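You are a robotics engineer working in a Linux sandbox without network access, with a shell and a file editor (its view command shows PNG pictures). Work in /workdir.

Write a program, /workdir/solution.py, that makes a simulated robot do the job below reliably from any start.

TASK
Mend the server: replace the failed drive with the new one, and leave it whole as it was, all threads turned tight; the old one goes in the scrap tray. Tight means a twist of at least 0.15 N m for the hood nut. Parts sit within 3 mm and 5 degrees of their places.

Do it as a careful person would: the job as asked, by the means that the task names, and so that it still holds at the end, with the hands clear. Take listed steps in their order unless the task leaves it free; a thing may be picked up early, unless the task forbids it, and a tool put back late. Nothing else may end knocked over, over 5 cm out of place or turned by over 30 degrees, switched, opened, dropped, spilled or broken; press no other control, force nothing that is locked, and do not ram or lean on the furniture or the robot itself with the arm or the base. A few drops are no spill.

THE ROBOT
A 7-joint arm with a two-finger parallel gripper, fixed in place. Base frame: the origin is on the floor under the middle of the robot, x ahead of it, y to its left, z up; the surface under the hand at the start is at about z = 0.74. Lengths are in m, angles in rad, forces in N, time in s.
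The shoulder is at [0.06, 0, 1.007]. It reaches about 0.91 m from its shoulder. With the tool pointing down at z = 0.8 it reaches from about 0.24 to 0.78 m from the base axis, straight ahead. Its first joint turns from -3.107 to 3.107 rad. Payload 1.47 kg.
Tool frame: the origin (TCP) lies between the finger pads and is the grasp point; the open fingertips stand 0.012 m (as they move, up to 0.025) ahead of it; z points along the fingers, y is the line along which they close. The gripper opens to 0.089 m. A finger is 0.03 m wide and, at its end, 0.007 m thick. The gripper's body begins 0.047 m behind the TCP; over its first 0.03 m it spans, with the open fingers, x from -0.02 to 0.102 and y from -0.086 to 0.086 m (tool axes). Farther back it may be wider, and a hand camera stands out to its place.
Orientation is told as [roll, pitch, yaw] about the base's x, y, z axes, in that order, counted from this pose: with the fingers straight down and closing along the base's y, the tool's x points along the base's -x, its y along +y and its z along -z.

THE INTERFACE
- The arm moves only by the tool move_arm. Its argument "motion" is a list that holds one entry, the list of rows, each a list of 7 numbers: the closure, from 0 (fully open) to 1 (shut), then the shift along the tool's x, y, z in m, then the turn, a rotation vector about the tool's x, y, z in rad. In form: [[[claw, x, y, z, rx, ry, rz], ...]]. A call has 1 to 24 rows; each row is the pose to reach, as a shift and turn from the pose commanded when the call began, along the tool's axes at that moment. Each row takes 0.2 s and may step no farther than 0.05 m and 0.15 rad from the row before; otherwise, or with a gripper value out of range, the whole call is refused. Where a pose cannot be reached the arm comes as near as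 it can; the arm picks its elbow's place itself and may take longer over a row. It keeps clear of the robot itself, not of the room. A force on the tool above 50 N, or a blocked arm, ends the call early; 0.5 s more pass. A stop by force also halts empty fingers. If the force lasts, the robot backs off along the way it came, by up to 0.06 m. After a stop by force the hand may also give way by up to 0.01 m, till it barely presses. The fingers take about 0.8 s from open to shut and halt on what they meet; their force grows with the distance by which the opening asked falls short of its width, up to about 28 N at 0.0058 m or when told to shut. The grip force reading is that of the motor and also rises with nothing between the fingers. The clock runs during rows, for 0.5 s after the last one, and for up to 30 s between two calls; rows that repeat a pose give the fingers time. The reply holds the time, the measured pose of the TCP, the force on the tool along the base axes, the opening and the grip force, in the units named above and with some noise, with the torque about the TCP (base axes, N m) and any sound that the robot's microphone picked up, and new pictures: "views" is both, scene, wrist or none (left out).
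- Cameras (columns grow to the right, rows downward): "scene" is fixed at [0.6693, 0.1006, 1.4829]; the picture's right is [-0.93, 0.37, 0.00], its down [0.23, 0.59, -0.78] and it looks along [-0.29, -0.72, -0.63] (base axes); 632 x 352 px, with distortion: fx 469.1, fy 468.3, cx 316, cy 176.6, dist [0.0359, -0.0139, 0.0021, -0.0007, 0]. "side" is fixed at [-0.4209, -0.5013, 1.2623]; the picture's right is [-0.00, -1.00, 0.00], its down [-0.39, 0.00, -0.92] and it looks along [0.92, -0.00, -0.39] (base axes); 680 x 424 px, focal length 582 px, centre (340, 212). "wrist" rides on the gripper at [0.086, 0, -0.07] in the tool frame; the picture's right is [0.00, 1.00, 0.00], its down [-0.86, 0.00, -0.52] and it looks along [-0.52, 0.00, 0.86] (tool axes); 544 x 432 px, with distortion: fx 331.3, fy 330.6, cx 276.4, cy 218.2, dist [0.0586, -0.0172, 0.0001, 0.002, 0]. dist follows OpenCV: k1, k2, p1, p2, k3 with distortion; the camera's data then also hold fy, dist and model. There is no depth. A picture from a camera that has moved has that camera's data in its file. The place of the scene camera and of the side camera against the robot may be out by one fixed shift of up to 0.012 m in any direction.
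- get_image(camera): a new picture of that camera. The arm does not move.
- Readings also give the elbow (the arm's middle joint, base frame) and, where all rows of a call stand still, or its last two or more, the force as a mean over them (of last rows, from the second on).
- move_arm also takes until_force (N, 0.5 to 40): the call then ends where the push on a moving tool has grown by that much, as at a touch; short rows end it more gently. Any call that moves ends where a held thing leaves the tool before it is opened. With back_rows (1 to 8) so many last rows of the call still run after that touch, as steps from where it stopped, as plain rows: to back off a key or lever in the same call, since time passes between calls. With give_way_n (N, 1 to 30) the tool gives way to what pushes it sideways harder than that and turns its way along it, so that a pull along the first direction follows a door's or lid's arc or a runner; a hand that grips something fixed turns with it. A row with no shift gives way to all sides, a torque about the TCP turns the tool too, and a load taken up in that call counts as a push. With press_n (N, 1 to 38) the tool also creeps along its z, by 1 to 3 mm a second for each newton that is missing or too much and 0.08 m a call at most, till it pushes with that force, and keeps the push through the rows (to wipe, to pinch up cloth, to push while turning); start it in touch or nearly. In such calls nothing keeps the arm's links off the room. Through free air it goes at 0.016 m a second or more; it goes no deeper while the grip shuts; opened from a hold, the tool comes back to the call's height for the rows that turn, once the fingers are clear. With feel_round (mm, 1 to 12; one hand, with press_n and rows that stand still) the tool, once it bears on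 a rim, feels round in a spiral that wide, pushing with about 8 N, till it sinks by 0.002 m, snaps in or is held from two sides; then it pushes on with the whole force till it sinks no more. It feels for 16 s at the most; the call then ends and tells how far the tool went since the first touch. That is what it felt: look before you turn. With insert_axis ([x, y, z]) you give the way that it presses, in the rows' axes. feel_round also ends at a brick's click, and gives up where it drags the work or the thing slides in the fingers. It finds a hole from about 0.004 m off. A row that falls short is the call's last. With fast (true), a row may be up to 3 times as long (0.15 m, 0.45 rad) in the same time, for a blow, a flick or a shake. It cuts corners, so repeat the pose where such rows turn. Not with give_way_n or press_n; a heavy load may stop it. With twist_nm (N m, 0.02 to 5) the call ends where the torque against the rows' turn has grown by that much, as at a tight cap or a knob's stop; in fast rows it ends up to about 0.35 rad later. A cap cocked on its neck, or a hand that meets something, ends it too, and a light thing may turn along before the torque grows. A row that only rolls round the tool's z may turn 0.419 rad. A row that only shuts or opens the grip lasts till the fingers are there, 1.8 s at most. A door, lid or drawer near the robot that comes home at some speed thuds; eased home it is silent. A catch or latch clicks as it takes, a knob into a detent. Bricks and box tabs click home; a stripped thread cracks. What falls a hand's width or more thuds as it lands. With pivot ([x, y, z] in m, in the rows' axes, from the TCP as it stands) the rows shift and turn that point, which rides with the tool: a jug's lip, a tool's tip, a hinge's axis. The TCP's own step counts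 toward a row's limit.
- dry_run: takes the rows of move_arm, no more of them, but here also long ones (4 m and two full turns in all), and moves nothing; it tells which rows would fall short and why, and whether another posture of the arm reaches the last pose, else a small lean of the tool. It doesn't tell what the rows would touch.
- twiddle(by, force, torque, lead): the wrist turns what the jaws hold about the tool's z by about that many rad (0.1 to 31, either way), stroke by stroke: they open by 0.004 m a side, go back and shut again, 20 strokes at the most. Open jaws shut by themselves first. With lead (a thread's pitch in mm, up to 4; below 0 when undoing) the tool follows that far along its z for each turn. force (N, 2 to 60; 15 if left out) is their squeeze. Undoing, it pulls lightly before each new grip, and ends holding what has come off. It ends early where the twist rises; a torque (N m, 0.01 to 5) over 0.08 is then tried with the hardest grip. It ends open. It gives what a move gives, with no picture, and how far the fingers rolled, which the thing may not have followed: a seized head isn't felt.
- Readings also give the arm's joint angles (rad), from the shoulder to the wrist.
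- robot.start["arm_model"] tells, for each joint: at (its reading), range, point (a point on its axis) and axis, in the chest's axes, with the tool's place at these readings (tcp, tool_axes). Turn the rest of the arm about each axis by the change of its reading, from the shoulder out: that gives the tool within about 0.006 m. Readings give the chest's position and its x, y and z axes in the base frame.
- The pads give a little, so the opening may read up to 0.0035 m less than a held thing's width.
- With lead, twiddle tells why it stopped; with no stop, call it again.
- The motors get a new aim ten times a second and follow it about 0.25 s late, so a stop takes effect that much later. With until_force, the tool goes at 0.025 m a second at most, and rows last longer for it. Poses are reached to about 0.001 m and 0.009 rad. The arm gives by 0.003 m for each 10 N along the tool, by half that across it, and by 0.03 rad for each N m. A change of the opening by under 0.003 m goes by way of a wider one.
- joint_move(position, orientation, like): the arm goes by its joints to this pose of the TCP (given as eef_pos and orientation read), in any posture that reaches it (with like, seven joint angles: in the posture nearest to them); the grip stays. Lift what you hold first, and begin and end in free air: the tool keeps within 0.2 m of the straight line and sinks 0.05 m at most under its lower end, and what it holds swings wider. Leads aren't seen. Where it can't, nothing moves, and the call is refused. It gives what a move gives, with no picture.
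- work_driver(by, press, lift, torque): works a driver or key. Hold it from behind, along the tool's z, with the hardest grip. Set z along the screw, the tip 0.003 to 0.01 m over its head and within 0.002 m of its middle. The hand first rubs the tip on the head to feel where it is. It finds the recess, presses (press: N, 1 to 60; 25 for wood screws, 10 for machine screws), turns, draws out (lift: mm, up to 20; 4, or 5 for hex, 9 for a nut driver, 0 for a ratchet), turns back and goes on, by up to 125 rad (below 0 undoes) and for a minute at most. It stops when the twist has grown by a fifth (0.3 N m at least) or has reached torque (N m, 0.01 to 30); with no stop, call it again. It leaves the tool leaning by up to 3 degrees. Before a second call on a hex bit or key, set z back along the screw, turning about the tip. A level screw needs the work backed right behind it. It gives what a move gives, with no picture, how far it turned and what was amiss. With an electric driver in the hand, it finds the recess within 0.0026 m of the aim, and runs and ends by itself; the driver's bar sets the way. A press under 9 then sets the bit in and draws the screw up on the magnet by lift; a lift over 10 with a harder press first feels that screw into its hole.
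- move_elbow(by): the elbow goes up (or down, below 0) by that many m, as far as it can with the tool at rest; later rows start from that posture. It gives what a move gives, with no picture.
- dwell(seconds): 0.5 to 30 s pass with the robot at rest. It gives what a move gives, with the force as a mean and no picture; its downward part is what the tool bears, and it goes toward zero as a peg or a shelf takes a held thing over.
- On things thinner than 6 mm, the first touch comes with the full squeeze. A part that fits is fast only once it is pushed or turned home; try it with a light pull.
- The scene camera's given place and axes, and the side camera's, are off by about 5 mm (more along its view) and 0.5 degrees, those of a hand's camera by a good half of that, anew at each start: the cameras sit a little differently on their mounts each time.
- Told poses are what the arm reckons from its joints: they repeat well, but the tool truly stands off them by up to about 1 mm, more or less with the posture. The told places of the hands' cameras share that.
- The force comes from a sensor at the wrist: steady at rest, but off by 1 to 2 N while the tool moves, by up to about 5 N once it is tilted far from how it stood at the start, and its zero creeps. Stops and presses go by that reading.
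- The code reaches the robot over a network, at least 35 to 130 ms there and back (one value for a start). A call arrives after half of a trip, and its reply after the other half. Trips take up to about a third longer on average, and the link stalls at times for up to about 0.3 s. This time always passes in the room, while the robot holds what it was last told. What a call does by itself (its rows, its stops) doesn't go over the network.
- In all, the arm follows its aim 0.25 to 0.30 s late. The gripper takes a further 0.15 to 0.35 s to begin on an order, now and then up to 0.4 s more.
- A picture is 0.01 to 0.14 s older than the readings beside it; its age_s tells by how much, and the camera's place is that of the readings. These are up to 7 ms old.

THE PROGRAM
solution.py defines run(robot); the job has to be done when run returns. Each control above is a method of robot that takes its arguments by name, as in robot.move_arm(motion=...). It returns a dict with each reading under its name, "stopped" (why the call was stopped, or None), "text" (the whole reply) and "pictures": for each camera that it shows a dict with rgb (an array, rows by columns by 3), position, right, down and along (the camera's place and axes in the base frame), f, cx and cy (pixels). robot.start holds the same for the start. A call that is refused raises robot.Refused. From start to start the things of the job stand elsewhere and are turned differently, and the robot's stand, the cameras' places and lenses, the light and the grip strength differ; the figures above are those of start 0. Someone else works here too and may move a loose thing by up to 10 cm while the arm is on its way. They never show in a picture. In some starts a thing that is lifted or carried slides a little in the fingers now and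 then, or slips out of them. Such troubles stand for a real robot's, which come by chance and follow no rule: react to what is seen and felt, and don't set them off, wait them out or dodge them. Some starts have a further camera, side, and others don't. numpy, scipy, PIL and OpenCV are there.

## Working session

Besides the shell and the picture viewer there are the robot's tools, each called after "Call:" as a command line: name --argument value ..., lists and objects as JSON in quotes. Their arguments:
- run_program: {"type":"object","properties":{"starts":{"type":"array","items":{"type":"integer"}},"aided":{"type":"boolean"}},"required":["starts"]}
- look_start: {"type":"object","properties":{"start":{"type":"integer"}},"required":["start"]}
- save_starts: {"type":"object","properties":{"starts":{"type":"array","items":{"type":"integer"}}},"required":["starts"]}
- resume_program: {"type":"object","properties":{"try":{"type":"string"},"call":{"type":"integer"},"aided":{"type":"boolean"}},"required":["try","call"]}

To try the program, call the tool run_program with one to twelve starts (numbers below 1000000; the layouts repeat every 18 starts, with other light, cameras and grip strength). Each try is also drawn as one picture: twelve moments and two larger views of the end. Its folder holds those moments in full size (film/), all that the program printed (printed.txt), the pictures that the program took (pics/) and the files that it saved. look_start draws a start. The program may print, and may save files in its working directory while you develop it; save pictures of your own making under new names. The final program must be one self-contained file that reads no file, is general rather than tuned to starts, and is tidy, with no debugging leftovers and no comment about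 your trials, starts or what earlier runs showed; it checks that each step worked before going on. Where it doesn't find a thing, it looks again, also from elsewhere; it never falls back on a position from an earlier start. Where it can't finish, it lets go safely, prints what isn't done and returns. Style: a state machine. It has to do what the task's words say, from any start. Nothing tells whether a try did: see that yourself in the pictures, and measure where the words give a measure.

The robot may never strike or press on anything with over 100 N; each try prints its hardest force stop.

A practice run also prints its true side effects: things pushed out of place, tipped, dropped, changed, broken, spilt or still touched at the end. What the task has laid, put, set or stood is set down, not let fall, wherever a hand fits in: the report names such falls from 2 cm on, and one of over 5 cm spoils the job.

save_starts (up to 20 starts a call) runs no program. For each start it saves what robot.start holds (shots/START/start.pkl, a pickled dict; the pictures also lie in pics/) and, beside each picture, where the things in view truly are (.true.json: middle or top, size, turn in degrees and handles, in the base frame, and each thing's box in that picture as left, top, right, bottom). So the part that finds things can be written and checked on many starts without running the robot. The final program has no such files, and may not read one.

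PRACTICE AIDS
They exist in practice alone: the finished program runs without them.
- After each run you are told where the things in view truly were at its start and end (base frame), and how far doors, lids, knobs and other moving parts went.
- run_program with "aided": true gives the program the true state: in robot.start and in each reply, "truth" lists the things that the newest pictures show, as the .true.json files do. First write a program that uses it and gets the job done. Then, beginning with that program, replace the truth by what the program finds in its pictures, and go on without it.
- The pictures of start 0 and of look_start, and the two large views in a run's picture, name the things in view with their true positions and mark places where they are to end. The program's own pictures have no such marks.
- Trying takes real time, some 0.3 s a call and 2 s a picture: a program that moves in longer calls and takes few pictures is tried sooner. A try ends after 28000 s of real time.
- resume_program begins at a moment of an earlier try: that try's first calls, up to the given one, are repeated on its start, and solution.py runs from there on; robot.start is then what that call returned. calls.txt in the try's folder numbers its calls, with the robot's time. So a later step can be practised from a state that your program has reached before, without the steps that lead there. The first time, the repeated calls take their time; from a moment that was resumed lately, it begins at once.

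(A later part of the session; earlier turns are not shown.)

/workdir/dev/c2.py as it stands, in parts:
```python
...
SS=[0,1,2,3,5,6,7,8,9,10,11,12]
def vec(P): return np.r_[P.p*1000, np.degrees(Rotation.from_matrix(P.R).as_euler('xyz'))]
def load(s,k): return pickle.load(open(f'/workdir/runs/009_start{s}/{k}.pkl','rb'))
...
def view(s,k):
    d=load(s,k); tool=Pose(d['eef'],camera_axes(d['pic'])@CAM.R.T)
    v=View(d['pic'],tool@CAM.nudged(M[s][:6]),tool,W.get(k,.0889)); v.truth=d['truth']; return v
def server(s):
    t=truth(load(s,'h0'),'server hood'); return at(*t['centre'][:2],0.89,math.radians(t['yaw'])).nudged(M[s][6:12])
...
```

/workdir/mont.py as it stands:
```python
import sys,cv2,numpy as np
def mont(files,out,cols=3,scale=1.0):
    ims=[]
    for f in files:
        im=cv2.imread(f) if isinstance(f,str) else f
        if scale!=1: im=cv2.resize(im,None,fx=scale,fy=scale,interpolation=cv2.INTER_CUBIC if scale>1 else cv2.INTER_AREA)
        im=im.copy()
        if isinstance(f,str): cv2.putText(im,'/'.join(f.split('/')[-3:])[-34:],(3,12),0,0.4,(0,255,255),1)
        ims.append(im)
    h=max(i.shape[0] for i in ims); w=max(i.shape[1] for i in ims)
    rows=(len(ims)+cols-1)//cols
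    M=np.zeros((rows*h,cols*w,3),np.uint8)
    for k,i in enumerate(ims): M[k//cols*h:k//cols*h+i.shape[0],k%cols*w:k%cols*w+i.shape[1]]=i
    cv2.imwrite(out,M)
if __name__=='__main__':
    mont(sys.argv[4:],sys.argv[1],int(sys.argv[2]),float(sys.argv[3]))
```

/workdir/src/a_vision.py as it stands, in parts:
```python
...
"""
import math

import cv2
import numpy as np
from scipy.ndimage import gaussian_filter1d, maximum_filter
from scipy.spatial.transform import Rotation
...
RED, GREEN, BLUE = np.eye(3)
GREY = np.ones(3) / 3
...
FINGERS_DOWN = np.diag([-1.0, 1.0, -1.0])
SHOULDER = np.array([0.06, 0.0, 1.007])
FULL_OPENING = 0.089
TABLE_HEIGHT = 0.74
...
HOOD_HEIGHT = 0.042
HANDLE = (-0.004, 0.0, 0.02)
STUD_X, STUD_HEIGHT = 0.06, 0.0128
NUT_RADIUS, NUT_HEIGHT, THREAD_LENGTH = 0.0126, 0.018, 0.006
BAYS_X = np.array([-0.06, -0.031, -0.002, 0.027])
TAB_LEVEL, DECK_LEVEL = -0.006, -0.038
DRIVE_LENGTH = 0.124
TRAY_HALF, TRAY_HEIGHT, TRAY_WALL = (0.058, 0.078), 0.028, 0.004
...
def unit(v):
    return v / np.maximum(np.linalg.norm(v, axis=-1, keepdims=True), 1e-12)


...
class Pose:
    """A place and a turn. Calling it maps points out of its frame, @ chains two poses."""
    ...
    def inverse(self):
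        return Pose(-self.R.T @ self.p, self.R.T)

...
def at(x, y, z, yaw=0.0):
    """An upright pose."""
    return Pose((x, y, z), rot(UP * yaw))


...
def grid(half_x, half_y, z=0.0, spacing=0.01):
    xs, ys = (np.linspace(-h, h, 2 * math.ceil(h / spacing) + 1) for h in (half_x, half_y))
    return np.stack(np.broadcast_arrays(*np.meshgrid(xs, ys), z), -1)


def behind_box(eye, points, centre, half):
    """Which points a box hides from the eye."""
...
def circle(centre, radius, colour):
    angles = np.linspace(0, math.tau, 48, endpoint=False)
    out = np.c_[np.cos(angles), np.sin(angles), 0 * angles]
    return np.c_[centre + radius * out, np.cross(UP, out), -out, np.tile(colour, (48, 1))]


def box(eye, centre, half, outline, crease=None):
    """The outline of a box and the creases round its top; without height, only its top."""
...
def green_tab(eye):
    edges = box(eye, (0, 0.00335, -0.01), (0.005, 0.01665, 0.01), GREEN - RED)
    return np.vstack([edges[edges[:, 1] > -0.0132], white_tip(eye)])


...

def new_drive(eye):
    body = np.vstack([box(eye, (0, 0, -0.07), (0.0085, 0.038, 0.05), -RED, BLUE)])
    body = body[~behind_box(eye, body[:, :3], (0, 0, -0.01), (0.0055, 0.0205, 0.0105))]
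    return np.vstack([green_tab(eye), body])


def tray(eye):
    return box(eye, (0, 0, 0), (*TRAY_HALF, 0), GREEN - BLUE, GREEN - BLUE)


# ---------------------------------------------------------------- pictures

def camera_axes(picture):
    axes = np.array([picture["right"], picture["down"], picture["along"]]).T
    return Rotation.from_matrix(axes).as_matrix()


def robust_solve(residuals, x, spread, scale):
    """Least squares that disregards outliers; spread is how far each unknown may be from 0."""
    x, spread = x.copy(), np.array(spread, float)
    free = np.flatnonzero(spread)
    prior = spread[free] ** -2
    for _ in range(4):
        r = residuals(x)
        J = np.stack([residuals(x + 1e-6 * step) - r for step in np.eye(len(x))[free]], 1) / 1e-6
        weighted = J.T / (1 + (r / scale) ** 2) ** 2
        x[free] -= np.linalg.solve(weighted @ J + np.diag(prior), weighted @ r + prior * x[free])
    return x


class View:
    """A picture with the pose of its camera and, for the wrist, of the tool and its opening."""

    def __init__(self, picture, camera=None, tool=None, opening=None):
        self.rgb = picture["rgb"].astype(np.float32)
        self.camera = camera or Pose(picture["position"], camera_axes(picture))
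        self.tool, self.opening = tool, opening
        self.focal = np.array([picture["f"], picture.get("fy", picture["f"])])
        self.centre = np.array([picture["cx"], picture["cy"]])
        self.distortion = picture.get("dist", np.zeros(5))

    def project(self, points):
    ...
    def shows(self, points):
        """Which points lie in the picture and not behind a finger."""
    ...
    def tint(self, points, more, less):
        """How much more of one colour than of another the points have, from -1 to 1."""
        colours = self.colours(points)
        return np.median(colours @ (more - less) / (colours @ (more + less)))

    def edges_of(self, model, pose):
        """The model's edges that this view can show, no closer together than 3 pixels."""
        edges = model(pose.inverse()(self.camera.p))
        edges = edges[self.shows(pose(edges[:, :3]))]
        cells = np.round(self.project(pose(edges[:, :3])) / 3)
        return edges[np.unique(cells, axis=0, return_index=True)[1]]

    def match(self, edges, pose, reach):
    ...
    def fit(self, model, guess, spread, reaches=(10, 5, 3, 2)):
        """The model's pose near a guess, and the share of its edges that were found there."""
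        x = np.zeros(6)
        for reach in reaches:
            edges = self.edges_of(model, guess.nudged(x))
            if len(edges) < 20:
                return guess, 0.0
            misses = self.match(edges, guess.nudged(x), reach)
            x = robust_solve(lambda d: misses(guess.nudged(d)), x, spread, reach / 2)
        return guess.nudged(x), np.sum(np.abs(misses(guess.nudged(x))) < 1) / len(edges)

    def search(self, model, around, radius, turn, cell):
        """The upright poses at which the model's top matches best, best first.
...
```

View /workdir/tmp/m1.png

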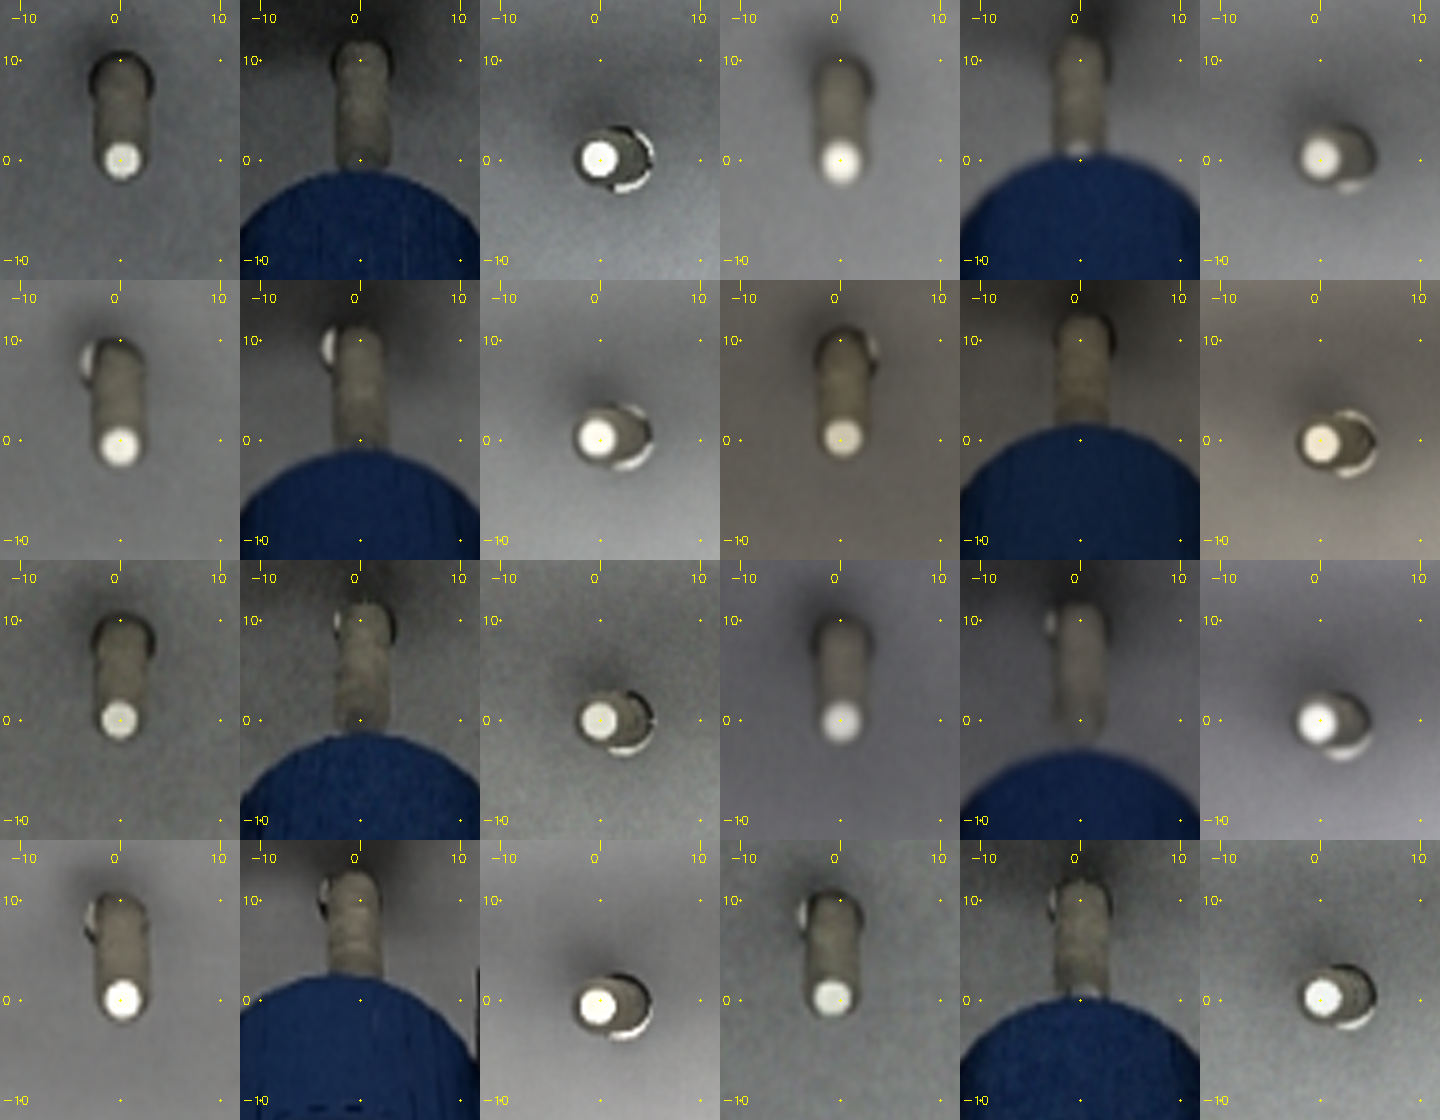

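```bash
cd /workdir && python - <<'E'
import re
s=open('src/a_vision.py').read()
s=s.replace("import math\n\nimport cv2","import math\nfrom collections import Counter, namedtuple\n\nimport cv2")
s=s.replace("gaussian_filter1d, maximum_filter","gaussian_filter1d, maximum_filter, minimum_filter")
s=s.replace("SHOULDER = np.array([0.06, 0.0, 1.007])\n","")
old=s[s.index("def new_drive(eye):"):s.index("# ---------------------------------------------------------------- pictures")]
new='''def new_drive(eye):
    body = box(eye, (0, 0, -0.07), (0.0085, 0.038, 0.05), -RED, BLUE)
    body = body[~behind_box(eye, body[:, :3], (0, 0, -0.01), (0.0055, 0.0205, 0.0105))]
    return np.vstack([green_tab(eye), body])


def label_plate(eye):
    return box(eye, (0, 0, 0), (0.0341, 0.0445, 0), GREY, GREY)


def stud_tip(eye):
    return circle((0, 0, 0), 0.0018, GREY)


def tray(eye):
    return box(eye, (0, 0, 0), (*TRAY_HALF, 0), GREEN - BLUE, GREEN - BLUE)


def has_handle(view, pose):
    handle = view.colours(pose(grid(0.015, 0.003, 0.018, 0.003) + (HANDLE_X, 0, 0)))
    return np.median(handle) < 0.75 * np.median(view.colours(pose(grid(0.07, 0.04))))


def has_nut(view, pose):
    return has_handle(view, pose) and is_blue(view, pose @ at(STUD_X, 0, NUT_HEIGHT))


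def is_blue(view, pose):
    return view.tint(pose(grid(0.008, 0.008, 0, 0.004)), BLUE, RED) > 0.2


def is_green(view, pose):
    return view.tint(pose(grid(0.004, 0.014, 0, 0.002) + (0, 0.004, 0)), GREEN, RED) > 0.1


def is_red(view, pose):
    return view.tint(pose(grid(0.004, 0.014, 0, 0.002) + (0, 0.004, 0)), RED, GREEN) > 0.2


def has_tabs(view, pose):
    return sum(is_green(view, pose @ at(x, 0, TAB_LEVEL)) for x in BAYS_X) >= len(BAYS_X) - 1


def is_yellow(view, pose):
    return view.tint(pose(grid(0.05, 0.07, -0.02)), GREEN, BLUE) > 0.2


def any_colour(view, pose):
    return True


# How far a fit may move a thing along its x, y, z and turn it about them.
ON_A_LEVEL = (0.005, 0.005, 0, 0, 0, 0.05)
NEAR_A_LEVEL = (0.005, 0.005, 0.005, 0.002, 0.002, 0.05)
UP_AND_DOWN = (0, 0, 0.005, 0, 0, 0)
SLID_IN_HAND = (0, 0.0005, 0.005, 0, 0, 0)
SWUNG_ABOUT_Y = (0.002, 0.001, 0.005, 0.005, 0.05, 0.005)
SWUNG_ABOUT_X = (0.001, 0.003, 0.005, 0.05, 0.01, 0.01)

# check tests its colours; turn and cell are the range and the fineness of a search for it;
# resting and in_hand say how a fit may move it; width and depth are those that the hand holds.
Thing = namedtuple("Thing", "name model check turn cell resting in_hand width depth",
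                   defaults=(None, None, None))

CLOSED_SERVER = Thing("server", closed_hood, has_nut, math.pi, 0.004, NEAR_A_LEVEL)
OPEN_SERVER = Thing("open server", open_server, has_tabs, 0.6, 0.0015, ON_A_LEVEL)
STUD = Thing("stud", stud_tip, any_colour, 0, 0.0005, ON_A_LEVEL)
TRAY = Thing("scrap tray", tray, is_yellow, math.pi / 2, 0.003, ON_A_LEVEL)
NEW_TAB = Thing("new drive", green_tab, is_green, math.pi, 0.0015, ON_A_LEVEL)
NUT = Thing("nut", nut, is_blue, 0, 0.0015, ON_A_LEVEL, SLID_IN_HAND, 0.025, 0.018)
HOOD = Thing("hood", loose_hood, has_handle, math.pi, 0.003, NEAR_A_LEVEL, SWUNG_ABOUT_Y,
             0.014, HOOD_HEIGHT)
OLD_DRIVE = Thing("failed drive", label_plate, any_colour, math.pi / 2, 0.003, ON_A_LEVEL,
                  SWUNG_ABOUT_X, 0.04, 0.055)
NEW_DRIVE = NEW_TAB._replace(model=new_drive, in_hand=SWUNG_ABOUT_X, width=0.01,
                             depth=DRIVE_LENGTH)


'''
s=s.replace(old,new)
s=s.replace("HANDLE = (-0.004, 0.0, 0.02)","HANDLE_X = -0.004")
s=s.replace("return np.median(colours @ (more - less) / (colours @ (more + less)))","return np.percentile(colours @ (more - less) / (colours @ (more + less)), 75)")
s=s.replace('''        """The model's edges that this view can show, no closer together than 3 pixels."""
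        edges = model(pose.inverse()(self.camera.p))
        edges = edges[self.shows(pose(edges[:, :3]))]
        cells = np.round(self.project(pose(edges[:, :3])) / 3)
        return edges[np.unique(cells, axis=0, return_index=True)[1]]
''','''        """The model's edges in this view, thinned out evenly; none if most of it is unseen."""
        edges = model(pose.inverse()(self.camera.p))
        shown = self.shows(pose(edges[:, :3]))
        edges = edges[shown & (shown.sum() > 0.3 * len(edges))]
        cells = np.round(self.project(pose(edges[:, :3])) / 3)
        return edges[np.unique(cells, axis=0, return_index=True)[1]]
''')
s=s.replace("if len(edges) < 20:","if len(edges) < 6:")
s+='''
    def recognise(self, thing, guesses, spread=None, reaches=(10, 5, 3, 2)):
        """The thing's pose that fits best near any of the guesses, or None if it isn't there."""
        fits = [self.fit(thing.model, guess, spread or thing.resting, reaches)
                for guess in guesses]
        fits = [fit for fit in fits if fit[1] > 0.55 and thing.check(self, fit[0])]
        return max(fits, key=lambda fit: fit[1])[0] if fits else None

    def locate(self, thing, around, radius):
        """The thing's pose on the level of a pose and within a radius of it, or None."""
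        return self.recognise(thing, self.search(thing.model, around, radius, thing.turn,
                                                 thing.cell))

    def free_spot(self, wish, half):
        """The pose nearest to the wish at which a rectangle covers bare board only, or None."""
        spacing = 0.005
        places = grid(0.2, 0.15, 0, spacing)
        colours = cv2.blur(self.colours(wish(places)), (3, 3))
        hues, shown = unit(colours), self.shows(wish(places))
        bare = shown & (np.linalg.norm(hues - np.median(hues[shown], 0), axis=-1) < 0.07)
        size = [2 * round(h / spacing) + 1 for h in half[::-1]]
        spots = places[minimum_filter(bare, size, mode="constant")]
        return wish @ Pose(min(spots, key=np.linalg.norm)) if len(spots) else None
'''
open('src/a_vision.py','w').write(s)
E
cat > dev/u4.py <<'E'
from c2 import *
def show(v,T,around,radius,ref):
    t0=time.time(); C=v.search(T.model,around,radius,T.turn,T.cell); F=[v.fit(T.model,c,T.resting) for c in C]
    ok=[(q,T.check(v,P),vec(ref.inverse()@P)[[0,1,2,5]]) for P,q in F]
    good=[o for o in ok if np.hypot(*o[2][:2])<8]; bad=[o for o in ok if np.hypot(*o[2][:2])>=8]
    g=max(good,key=lambda o:o[0]) if good else None
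    return '%s %s bad %.2f/%.2f %.1fs |'%('%.2f%s'%(g[0],'' if g[1] else 'X') if g else 'NONE',g[2].round(1) if g else '',max([0]+[o[0] for o in bad]),max([0]+[o[0] for o in bad if o[1]]),time.time()-t0)
which=sys.argv[1:]
for name in which:
  print(name)
  for s in SS:
    S=server(s); o=[]
    def tp(k,n,z):
        t=[t for t in load(s,k)['truth'] if t['name']==n and (n!='scrap tray' or 'top' in t)][0]; return at(*(t.get('centre') or t['top'])[:2],z,math.radians(t['yaw']))
    def has(k): 
        import os; return os.path.exists(f'/workdir/runs/009_start{s}/{k}.pkl')
    if name=='closed':
        for k in ['h0','h1','h2','n0']: o.append(show(view(s,k),CLOSED_SERVER,at(*(S.p+(0.03,0.02,0)),1.0),0.3 if k=='h0' else 0.05,S))
    if name=='hood':
        for k in ['k0','k1']:
            if has(k): o.append(show(view(s,k),HOOD,S@at(-.2,0,-.1,.3),0.2,S@at(-.23,-.02,-.1)))
        o.append(show(view(s,'g0'),HOOD,S@at(.02,0,0,.3),0.2,S))
    if name=='nut':
        for k in ['g0','d7','m0','m1']:
            if has(k): o.append(show(view(s,k),NUT,S@at(-.1,-.1,-.124),0.2,S@at(-.15,-.13,-.124)))
    if name=='open':
        for k in ['o0','o1','d4','d7']:
            if has(k): o.append(show(view(s,k),OPEN_SERVER,S@at(.02,.03,0,.1),0.12,S))
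    if name=='tab':
        for k in ['h0','t0','d0','d1']:
            if has(k): o.append(show(view(s,k),NEW_TAB,S@at(.2,0,-.018,.1),0.1,S@at(.17,.04,-.018)))
    if name=='tray':
        for k in ['t0','t4','d3']:
            if has(k): o.append(show(view(s,k),TRAY,S@at(.25,0,-.114,.1),0.2,tp('t0','scrap tray',.776)))
    if name=='label':
        for k in ['t4','d3']:
            if has(k): o.append(show(view(s,k),OLD_DRIVE,S@at(.25,0,-.121,.1),0.2,at(*tp('t4','failed drive',.769).p,S.yaw)@at(0,.0075,0)))
    print(s,*o)
E
cd dev && python u4.py closed hood nut open tab tray label
```

```text
closed
0 1.00X [ -0.   -0.1   0.4 180. ] bad 0.85/0.68 0.4s | 0.95X [  0.    0.    0.3 180. ] bad 0.56/0.00 0.2s | 1.00X [   0.    -0.    -0.2 -180. ] bad 0.71/0.00 0.2s | 1.00X [  -0.3    0.1    0.  -180. ] bad 0.30/0.00 0.2s |
1 1.00X [   0.1   -0.     0.3 -180. ] bad 0.73/0.00 0.4s | 0.96 [ 0.1 -0.   0.3  0. ] bad 0.71/0.00 0.2s | 1.00X [   0.    -0.1    0.3 -180. ] bad 0.66/0.00 0.2s | 1.00 [0.  0.2 0.1 0.1] bad 0.18/0.00 0.2s |
2 1.00X [   0.1   -0.1    1.2 -180. ] bad 0.77/0.00 0.4s | 0.96 [-0.1 -0.   0.3 -0. ] bad 0.48/0.00 0.2s | 1.00X [  0.1  -0.    0.2 180. ] bad 0.66/0.00 0.2s | 1.00X [  -0.4    0.3    0.4 -179.9] bad 0.25/0.00 0.2s |
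3 1.00X [  0.   -0.    0.8 180. ] bad 0.69/0.00 0.4s | 0.96 [-0.2 -0.   0.3 -0. ] bad 0.71/0.00 0.2s | 1.00X [  0.    0.1   0.2 180. ] bad 0.67/0.00 0.2s | 1.00X [   0.1    0.     0.2 -180. ] bad 0.28/0.00 0.2s |
5 1.00X [  0.   -0.1   0.7 180. ] bad 0.68/0.00 0.4s | 0.96 [-0.1  0.  -0.1 -0.2] bad 0.69/0.00 0.2s | 1.00X [   0.1    0.     0.2 -179.9] bad 0.45/0.00 0.2s | 1.00 [0.1 0.2 0.  0.1] bad 0.27/0.00 0.2s |
6 1.00X [  0.   -0.1   0.3 179.9] bad 0.76/0.00 0.4s | 0.96 [-0.1  0.   0.2  0. ] bad 0.72/0.00 0.2s | 1.00X [   0.1    0.     0.  -180. ] bad 0.67/0.00 0.2s | 1.00X [   0.2    0.1    0.1 -180. ] bad 0.38/0.00 0.1s |
7 1.00X [   0.1    0.     0.4 -179.9] bad 0.77/0.00 0.4s | 0.96 [ 0.  -0.   0.3 -0. ] bad 0.69/0.00 0.2s | 1.00X [  0.   -0.1   0.1 180. ] bad 0.74/0.00 0.2s | 1.00X [  -0.5   -0.1   -0.2 -180. ] bad 0.13/0.00 0.2s |
8 1.00 [-0.1 -0.   0.5 -0. ] bad 0.61/0.00 0.5s | 0.96X [  -0.    -0.     0.2 -180. ] bad 0.74/0.00 0.2s | 1.00X [ -0.1   0.    0.1 180. ] bad 0.52/0.00 0.2s | 1.00X [  -0.4   -0.    -0.2 -180. ] bad 0.26/0.00 0.2s |
9 1.00X [  -0.    -0.1    1.5 -180. ] bad 0.69/0.00 0.4s | 0.96 [-0.1  0.   0.7 -0. ] bad 0.63/0.00 0.2s | 1.00X [  0.2   0.    0.5 179.9] bad 0.63/0.00 0.2s | 1.00X [   0.1   -0.2   -0.  -180. ] bad 0.21/0.00 0.2s |
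10 1.00X [   0.2   -0.1    0.8 -179.9] bad 0.68/0.00 0.4s | 0.95 [-0.1 -0.   0.4 -0. ] bad 0.74/0.00 0.2s | 1.00X [  0.   -0.    0.3 180. ] bad 0.61/0.00 0.2s | 1.00X [  0.2   0.1   0.2 180. ] bad 0.00/0.00 0.1s |
11 1.00X [  0.1  -0.1   0.7 180. ] bad 0.70/0.00 0.4s | 0.96 [-0.1 -0.   0.  -0. ] bad 0.72/0.00 0.2s | 1.00X [   0.     0.1    0.6 -179.9] bad 0.68/0.00 0.2s | 1.00 [0.1 0.6 0.2 0. ] bad 0.00/0.00 0.1s |
12 1.00X [  0.1  -0.1   0.7 179.9] bad 0.86/0.00 0.4s | 0.96 [-0.1 -0.1  0.5 -0. ] bad 0.68/0.00 0.2s | 1.00X [  0.    0.1   0.5 180. ] bad 0.68/0.00 0.2s | 1.00 [0.2 0.2 0.3 0. ] bad 0.34/0.00 0.1s |
hood
0 0.94 [  -0.2   -0.1   -0.1 -180. ] bad 0.75/0.00 0.9s |
1 1.00 [4.4 0.8 0.4 0. ] bad 0.80/0.00 0.9s | 1.00 [ 4.3  0.8  0.4 -0. ] bad 0.41/0.00 0.9s | 0.95 [  -0.1    0.     0.2 -179.9] bad 0.92/0.00 0.9s |
2 0.95 [ 3.8  1.4  0.9 -0.1] bad 0.64/0.00 1.0s | 0.92 [ 3.7  1.4  0.4 -0.1] bad 0.65/0.00 0.9s | 0.94 [   0.1    0.2    0.4 -180. ] bad 0.83/0.83 0.9s |
3 1.00 [ 4.  -0.3  0.6  0. ] bad 0.79/0.00 0.9s | 0.94 [ 4.1 -0.1  0.5 -0. ] bad 0.65/0.00 0.9s | 0.95 [  -0.1    0.1    0.2 -180. ] bad 0.95/0.68 0.9s |
5 1.00 [ 4.1 -1.2  0.3 -0.1] bad 0.80/0.00 1.0s | 0.97 [ 3.9 -0.2  0.2 -0. ] bad 0.71/0.00 0.9s | 0.94 [   0.1   -0.4    0.1 -179.9] bad 0.94/0.00 0.9s |
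6 1.00 [3.7 1.1 0.3 0.1] bad 0.57/0.00 0.9s | 1.00 [3.8 1.2 0.2 0. ] bad 0.42/0.00 0.9s | 0.94 [  -0.    -0.1    0.3 -179.9] bad 0.78/0.00 0.9s |
7 1.00 [4.5 0.2 0.4 0. ] bad 0.62/0.00 1.0s | 1.00 [ 3.8 -0.7 -0.4  0.1] bad 0.23/0.00 0.9s | 0.95 [  -0.3    0.2    0.5 -180. ] bad 0.77/0.00 0.9s |
8 1.00 [ 2.6 -0.6  0.1  0. ] bad 0.64/0.00 1.0s | 0.97 [ 3.7 -0.1  0.3  0. ] bad 0.20/0.00 0.9s | 0.93 [-0.3  0.1 -0.   0. ] bad 0.77/0.77 0.9s |
9 0.95 [ 3.9  1.4  0.8 -0.1] bad 0.52/0.00 0.9s | 0.91 [ 3.6  1.3  0.4 -0.1] bad 0.34/0.00 0.9s | 0.94 [  -0.    -0.3    0.4 -180. ] bad 0.73/0.00 0.9s |
10 0.96 [ 4.2  0.2  0.5 -0.2] bad 0.67/0.00 0.9s | 0.91 [ 4.   0.3  0.5 -0.2] bad 0.32/0.00 0.8s | 0.94 [-0.1 -0.2  0.3 -0. ] bad 0.79/0.00 0.9s |
11 1.00 [ 3.2 -2.5  0.5 -0. ] bad 0.58/0.00 0.9s | 1.00 [ 3.2 -2.3 -0.1 -0. ] bad 0.05/0.00 0.8s | 0.93 [-0.3 -0.8  0.2  0.1] bad 0.64/0.00 0.9s |
12 1.00 [ 4.2 -0.3  0.5  0.2] bad 0.76/0.00 1.0s | 1.00 [4.2 0.  0.7 0.3] bad 0.84/0.00 1.0s | 0.95 [   0.3    0.2    0.5 -180. ] bad 0.87/0.00 0.9s |
nut
0 0.95 [0.9 0.4 0.  0. ] bad 0.18/0.18 0.1s |
1 0.93 [ 0.4 -0.8  0.  -0. ] bad 0.17/0.00 0.1s | NONE  bad 0.25/0.00 0.1s | 0.87 [ 0.3 -0.7  0.  -0. ] bad 0.19/0.00 0.2s | 0.96 [ 0.3 -0.6  0.  -0. ] bad 0.20/0.13 0.2s |
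2 0.90 [-0.2 -1.1  0.  -0. ] bad 0.15/0.00 0.2s | NONE  bad 0.15/0.00 0.2s | 0.80 [-0.5 -0.9  0.  -0. ] bad 0.20/0.20 0.1s | 0.91 [-0.5 -0.1  0.   0. ] bad 0.11/0.06 0.2s |
3 0.93 [-0.2  0.1  0.  -0. ] bad 0.11/0.00 0.2s | NONE  bad 0.15/0.00 0.2s | 0.85 [ 0.2  0.2  0.  -0. ] bad 0.20/0.20 0.1s | 0.94 [ 0.4  0.3  0.  -0. ] bad 0.13/0.13 0.2s |
5 0.93 [-0.2 -1.   0.  -0. ] bad 0.13/0.00 0.2s | NONE  bad 0.24/0.00 0.2s | 0.92 [-0.2 -0.8  0.   0. ] bad 0.17/0.17 0.1s | 0.95 [-0.  -0.5  0.  -0. ] bad 0.14/0.14 0.2s |
6 0.96 [ 0.1 -1.   0.  -0. ] bad 0.22/0.17 0.1s | NONE  bad 0.31/0.00 0.2s | 0.87 [ 0.6 -0.7  0.  -0. ] bad 0.29/0.29 0.2s | 0.94 [ 0.3 -0.8  0.  -0.4] bad 0.13/0.13 0.2s |
7 0.96 [ 1.6 -0.3  0.   0. ] bad 0.17/0.17 0.2s | NONE  bad 0.18/0.00 0.2s |
8 0.91 [-0.5 -0.9  0.  -0. ] bad 0.15/0.15 0.2s | NONE  bad 0.24/0.00 0.2s |
9 0.91 [ 1.1 -0.7  0.   0. ] bad 0.12/0.00 0.2s | NONE  bad 0.27/0.00 0.1s | 0.80 [ 0.6 -0.7  0.  -0. ] bad 0.15/0.15 0.2s | 0.96 [ 0.3 -0.4  0.  -0.3] bad 0.10/0.09 0.2s |
10 0.94 [ 0.6 -0.   0.   0. ] bad 0.23/0.23 0.2s | NONE  bad 0.22/0.00 0.2s |
11 0.96 [-1.3 -3.3  0.  -0. ] bad 0.22/0.22 0.1s | NONE  bad 0.21/0.00 0.1s | 0.88 [-0.4 -2.8  0.  -0. ] bad 0.19/0.17 0.2s | 0.95 [-0.2 -2.1  0.   0.1] bad 0.15/0.15 0.2s |
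12 0.91 [ 0.1  0.5  0.  -0. ] bad 0.24/0.00 0.2s | NONE  bad 0.27/0.00 0.2s | 0.87 [ 0.9  0.9  0.  -0. ] bad 0.34/0.00 0.2s | 0.96 [1.2 0.8 0.  0.6] bad 0.23/0.23 0.2s |
open
0 0.98 [0.1 0.  0.  0.1] bad 0.36/0.00 0.5s | 0.73 [-0.2 -0.1  0.   0.1] bad 0.25/0.08 0.5s | 0.65 [ 0.2  0.3  0.  -0. ] bad 0.20/0.10 0.6s |
1 0.95 [ 0.3 -0.2  0.   0. ] bad 0.31/0.00 0.4s | 0.83 [ 0.2 -0.1  0.   0. ] bad 0.27/0.15 0.5s | 0.59 [ 0.3 -1.8  0.   1.3] bad 0.20/0.00 0.5s | 0.67 [ 0.2 -3.3  0.   0.1] bad 0.17/0.14 0.5s |
2 0.98 [0.  0.1 0.  0. ] bad 0.28/0.00 0.5s | 0.76 [0.  0.2 0.  0.1] bad 0.23/0.00 0.5s | 0.74 [ 0.4 -0.1  0.  -0. ] bad 0.19/0.00 0.5s | 0.72 [ 0.5  0.2  0.  -0. ] bad 0.10/0.00 0.5s |
3 0.97 [ 0.1  0.   0.  -0. ] bad 0.26/0.00 0.5s | 0.80 [0.4 0.1 0.  0. ] bad 0.23/0.00 0.5s | 0.70 [0.  0.1 0.  0. ] bad 0.19/0.00 0.5s | 0.72 [ 0.2 -3.3  0.  -0. ] bad 0.25/0.05 0.6s |
5 0.97 [0.3 0.  0.  0. ] bad 0.36/0.00 0.5s | 0.83 [-0.6  0.   0.   0.1] bad 0.24/0.00 0.5s | 0.62 [ 0.1 -0.4  0.   0.3] bad 0.17/0.00 0.5s | 0.72 [-0.  -3.2  0.   0. ] bad 0.13/0.00 0.5s |
6 0.94 [0.1 0.  0.  0. ] bad 0.34/0.00 0.5s | 0.84 [-0.2 -0.   0.   0.1] bad 0.29/0.00 0.6s | 0.71 [ 1.1 -0.4  0.   0.1] bad 0.20/0.00 0.6s | 0.70 [ 0.3 -0.2  0.  -0. ] bad 0.17/0.12 0.5s |
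7 0.96 [-0.5 -0.1  0.   0.1] bad 0.28/0.00 0.5s | 0.82 [ 0.1 -0.4  0.   0. ] bad 0.21/0.00 0.5s | 0.73 [-0.3  0.   0.   0. ] bad 0.19/0.00 0.6s | 0.58 [ 0.  -0.3  0.   0. ] bad 0.19/0.00 0.5s |
8 0.97 [-0.1 -0.   0.  -0.1] bad 0.30/0.00 0.5s | 0.79 [ 0.3 -0.6  0.   0. ] bad 0.24/0.00 0.5s | 0.58 [ 1.7 -1.9  0.   1.1] bad 0.17/0.00 0.5s | 0.51 [ 0.6 -1.9  0.   1.2] bad 0.16/0.00 0.5s |
9 0.99 [-0.1 -0.1  0.   0.1] bad 0.23/0.00 0.5s | 0.78 [-0.4 -0.2  0.   0.1] bad 0.24/0.00 0.5s | 0.73 [-0.  -0.1  0.   0.1] bad 0.16/0.00 0.5s | 0.71 [-0.  -0.3  0.   0. ] bad 0.07/0.00 0.5s |
10 0.99 [-0.  -0.3  0.   0.1] bad 0.29/0.00 0.5s | 0.72 [0.1 0.2 0.  0. ] bad 0.28/0.00 0.5s | 0.71 [ 1.5 -0.2  0.   0.1] bad 0.16/0.00 0.6s | 0.53 [ 0.4 -1.9  0.   1.2] bad 0.09/0.00 0.5s |
11 0.95 [ 0.6  0.3  0.  -0. ] bad 0.30/0.00 0.5s | 0.84 [-1.   0.3  0.   0.1] bad 0.43/0.00 0.5s | 0.47 [-1.3 -1.8  0.   1.6] bad 0.19/0.00 0.6s | 0.63 [-0.1 -3.2  0.   0.1] bad 0.23/0.00 0.5s |
12 0.97 [ 0.1 -0.1  0.   0. ] bad 0.17/0.00 0.5s | 0.80 [-0.  -0.1  0.   0.1] bad 0.34/0.00 0.5s | 0.72 [-0. -0.  0.  0.] bad 0.35/0.00 0.5s | 0.68 [ 0.4 -3.4  0.   0.1] bad 0.24/0.18 0.5s |
tab
0 1.00 [-0.1 -0.5  0.  -0.8] bad 0.53/0.26 0.3s | 0.94 [ 0.8 -1.4  0.   0.1] bad 0.63/0.00 0.3s | 0.87 [-0.   0.2  0.   0. ] bad 0.55/0.00 0.3s | 0.87 [ 0.4 -0.3  0.   0. ] bad 0.54/0.00 0.3s |
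1 1.00 [ 0.  -0.4  0.  -1.2] bad 0.47/0.37 0.3s | 0.93 [ 0.2 -0.3  0.   0.1] bad 0.65/0.00 0.3s | 0.93 [ 0.2  0.2  0.  -0. ] bad 0.52/0.14 0.3s | 1.00 [0.2 0.1 0.  0.1] bad 0.41/0.00 0.3s |
2 1.00 [ 0.4 -0.4  0.  -1.1] bad 0.44/0.00 0.3s | 0.98 [ 0.4 -1.9  0.   0.3] bad 0.60/0.00 0.3s | 0.87 [ 0.9 -0.8  0.  -0.1] bad 0.44/0.00 0.3s | 0.83 [0.1 0.1 0.  0. ] bad 0.59/0.00 0.3s |
3 1.00 [ 0.2 -0.5  0.  -1.3] bad 0.42/0.00 0.3s | 1.00 [ 0.2 -0.   0.   0.3] bad 0.67/0.00 0.3s | 0.89 [-0.   0.4  0.  -0.1] bad 0.40/0.00 0.3s | 0.97 [-0.1  0.1  0.  -0.1] bad 0.59/0.47 0.3s |
5 1.00 [ 0.  -0.6  0.  -1.1] bad 0.50/0.00 0.3s | 0.98 [ 0.3 -0.4  0.   0.4] bad 0.63/0.00 0.3s | 0.98 [ 0.8 -0.4  0.  -0. ] bad 0.41/0.00 0.3s | 0.98 [ 0.1  0.1  0.  -0. ] bad 0.42/0.00 0.3s |
6 1.00 [ 0.  -0.4  0.  -0.6] bad 0.47/0.33 0.3s | 0.98 [ 0.4 -0.3  0.   0.1] bad 0.64/0.00 0.3s | 0.98 [-0.  -0.2  0.  -0.1] bad 0.51/0.00 0.3s | 0.95 [-0.  0.  0.  0.] bad 0.48/0.00 0.3s |
7 0.97 [ 0.2 -0.2  0.  -0.7] bad 0.49/0.00 0.3s | 0.98 [-0.2 -1.1  0.   0.4] bad 0.66/0.00 0.3s | 0.93 [ 0.4 -0.5  0.  -0.1] bad 0.47/0.00 0.3s | 0.98 [ 0.4 -0.4  0.   0. ] bad 0.51/0.00 0.3s |
8 0.98 [-0.1 -0.6  0.  -0.7] bad 0.57/0.00 0.3s | 0.91 [ 0.6 -1.1  0.  -0.1] bad 0.35/0.00 0.3s | 0.87 [ 0.2 -0.8  0.  -0.1] bad 0.43/0.00 0.3s | 0.93 [ 0.2 -0.5  0.   0. ] bad 0.42/0.00 0.3s |
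9 1.00 [ 0.1 -0.4  0.  -1. ] bad 0.44/0.00 0.3s | 0.98 [ 0.  -0.6  0.   0.3] bad 0.64/0.00 0.3s | 0.91 [ 0.4 -0.3  0.   0. ] bad 0.38/0.00 0.3s | 0.95 [-0.  -0.2  0.  -0. ] bad 0.46/0.00 0.3s |
10 1.00 [ 0.2 -0.5  0.  -1.3] bad 0.43/0.00 0.3s | 1.00 [ 0.6 -0.5  0.   0.2] bad 0.57/0.00 0.3s | 0.95 [ 0.2  0.2  0.  -0. ] bad 0.55/0.00 0.3s | 0.90 [ 0.  -0.2  0.  -0.1] bad 0.55/0.49 0.3s |
11 0.97 [ 0.1 -0.6  0.  -0.8] bad 0.45/0.00 0.3s | 0.98 [-0.2  1.2  0.   0.3] bad 0.65/0.00 0.3s | 1.00 [-0.3  0.9  0.  -0.1] bad 0.62/0.00 0.3s | 0.98 [-0.3  1.   0.   0. ] bad 0.34/0.00 0.3s |
12 1.00 [ 0.  -0.5  0.  -0.5] bad 0.47/0.00 0.3s | 1.00 [-0.3 -0.   0.   0.2] bad 0.61/0.00 0.3s | 0.93 [-0.1  0.5  0.  -0. ] bad 0.47/0.08 0.3s | 0.97 [0.1 0.3 0.  0. ] bad 0.59/0.00 0.3s |
tray
0 1.00 [ 0.9  0.4 -0.8 90.3] bad 0.48/0.00 0.3s | 1.00 [ 0.2  0.3 -0.8 90.3] bad 0.55/0.55 0.3s | 1.00 [-0.3  0.5 -0.8 90.4] bad 0.65/0.54 0.3s |
1 1.00 [ -0.3   0.   -0.3 -89.9] bad 0.53/0.53 0.3s | 1.00 [ -1.2   0.   -0.3 -89.9] bad 0.15/0.00 0.3s | 0.97 [ -0.3  -0.8  -0.3 -89.8] bad 0.53/0.52 0.3s |
2 1.00 [  0.1  -0.3   0.1 -89.7] bad 0.52/0.52 0.3s | 1.00 [ -0.1   0.6   0.1 -89.8] bad 0.24/0.00 0.3s | 0.69 [  1.6  -1.    0.1 -89.7] bad 0.89/0.50 0.4s |
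3 1.00 [  0.1  -0.3   0.4 -90.1] bad 0.52/0.52 0.3s | 1.00 [ -0.4  -0.4   0.4 -90.1] bad 0.21/0.00 0.3s | 0.86 [  0.7  -0.4   0.4 -90. ] bad 0.51/0.51 0.4s |
5 1.00 [ -0.7  -0.3  -0.6 -90.1] bad 0.54/0.51 0.3s | 1.00 [ -0.9  -0.6  -0.6 -90. ] bad 0.52/0.52 0.3s | 0.87 [ -0.1  -0.6  -0.6 -89.9] bad 0.53/0.53 0.4s |
6 1.00 [  0.2  -0.1  -0.3 -90.1] bad 0.58/0.51 0.3s | 0.96 [  0.1  -0.   -0.3 -90. ] bad 0.51/0.00 0.3s | 0.95 [  1.1  -0.7  -0.3 -89.9] bad 0.51/0.50 0.4s |
7 1.00 [  0.1  -0.4   0.4 -89.8] bad 0.53/0.53 0.3s | 1.00 [ -0.5  -0.4   0.4 -89.7] bad 0.25/0.00 0.3s | 0.98 [  1.3  -0.8   0.4 -89.7] bad 0.51/0.51 0.4s |
8 1.00 [ 0.5  0.7 -0.  90.4] bad 0.48/0.00 0.4s | 1.00 [ 0.5  0.6 -0.  90.4] bad 0.57/0.57 0.3s | 1.00 [ 0.2  0.6 -0.  90.5] bad 0.45/0.45 0.4s |
9 1.00 [  0.4  -0.3   0.1 -89.9] bad 0.54/0.54 0.3s | 0.77 [ -0.5  -0.6   0.1 -90.1] bad 0.39/0.00 0.3s | 0.68 [  1.5  -1.1   0.1 -90. ] bad 0.52/0.52 0.4s |
10 1.00 [  0.4  -0.2   0.1 -90. ] bad 0.51/0.51 0.3s | 1.00 [  0.3  -0.2   0.1 -90. ] bad 0.51/0.51 0.3s | 0.69 [  1.4  -0.3   0.1 -90. ] bad 0.51/0.00 0.4s |
11 1.00 [  0.1  -0.2  -0.1 -90.2] bad 0.51/0.51 0.3s | 1.00 [  1.   -0.2  -0.1 -90.3] bad 0.22/0.22 0.3s | 0.98 [  0.1  -0.4  -0.1 -90.2] bad 0.53/0.50 0.4s |
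12 1.00 [ -0.4   0.7  -0.3 -90.1] bad 0.52/0.52 0.4s | 0.99 [  0.    0.4  -0.3 -90.1] bad 0.57/0.57 0.3s | 0.98 [  0.7   0.2  -0.3 -89.9] bad 0.52/0.52 0.4s |
label
0 1.00 [-1.5 -0.2 -0.8  9.5] bad 0.49/0.49 0.2s | 1.00 [-1.3  0.3 -0.8  9.6] bad 0.70/0.70 0.2s |
1 1.00 [-0.   0.2 -0.3 -0. ] bad 0.55/0.55 0.2s | 1.00 [ 0.7  0.5 -0.3 -0.1] bad 0.72/0.72 0.2s |
2 1.00 [-0.4  0.7  0.1  0.5] bad 0.40/0.40 0.2s | 0.91 [0.7 1.5 0.1 0.5] bad 0.66/0.66 0.2s |
3 1.00 [-0.2 -0.8  0.4  0.1] bad 0.41/0.41 0.2s | 1.00 [-0.4 -0.4  0.4  0.2] bad 0.72/0.72 0.2s |
5 1.00 [ 0.8  0.5 -0.6 -0.2] bad 0.58/0.58 0.2s | 1.00 [ 0.6  0.3 -0.6 -0.1] bad 0.70/0.70 0.2s |
6 1.00 [-0.6  0.  -0.3  0. ] bad 0.42/0.42 0.2s | 1.00 [-0.  -0.2 -0.3 -0.1] bad 0.70/0.70 0.2s |
7 1.00 [ 0.1 -0.2  0.4 -0.2] bad 0.40/0.40 0.2s | 1.00 [ 0.4  0.6  0.4 -0.2] bad 0.71/0.71 0.2s |
8 1.00 [ 0.9 -0.5 -0.   1.4] bad 0.78/0.78 0.2s | 1.00 [ 1.1 -0.2 -0.   1.5] bad 0.72/0.72 0.2s |
9 1.00 [ 0.1 -0.3  0.1  0.6] bad 0.43/0.43 0.2s | 1.00 [0.1 0.1 0.1 0.7] bad 0.71/0.71 0.2s |
10 1.00 [ 0.1 -0.1  0.1  0.6] bad 0.47/0.47 0.2s | 1.00 [-0.2  0.2  0.1  0.5] bad 0.73/0.73 0.2s |
11 1.00 [ 1.   1.1 -0.1  0.9] bad 0.55/0.55 0.2s | 1.00 [ 1.1 -0.7 -0.1  0.8] bad 0.70/0.70 0.2s |
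12 1.00 [-0.6 -0.3 -0.3  0.4] bad 0.42/0.42 0.2s | 1.00 [-0.6 -0.7 -0.3  0.4] bad 0.69/0.69 0.2s |
```

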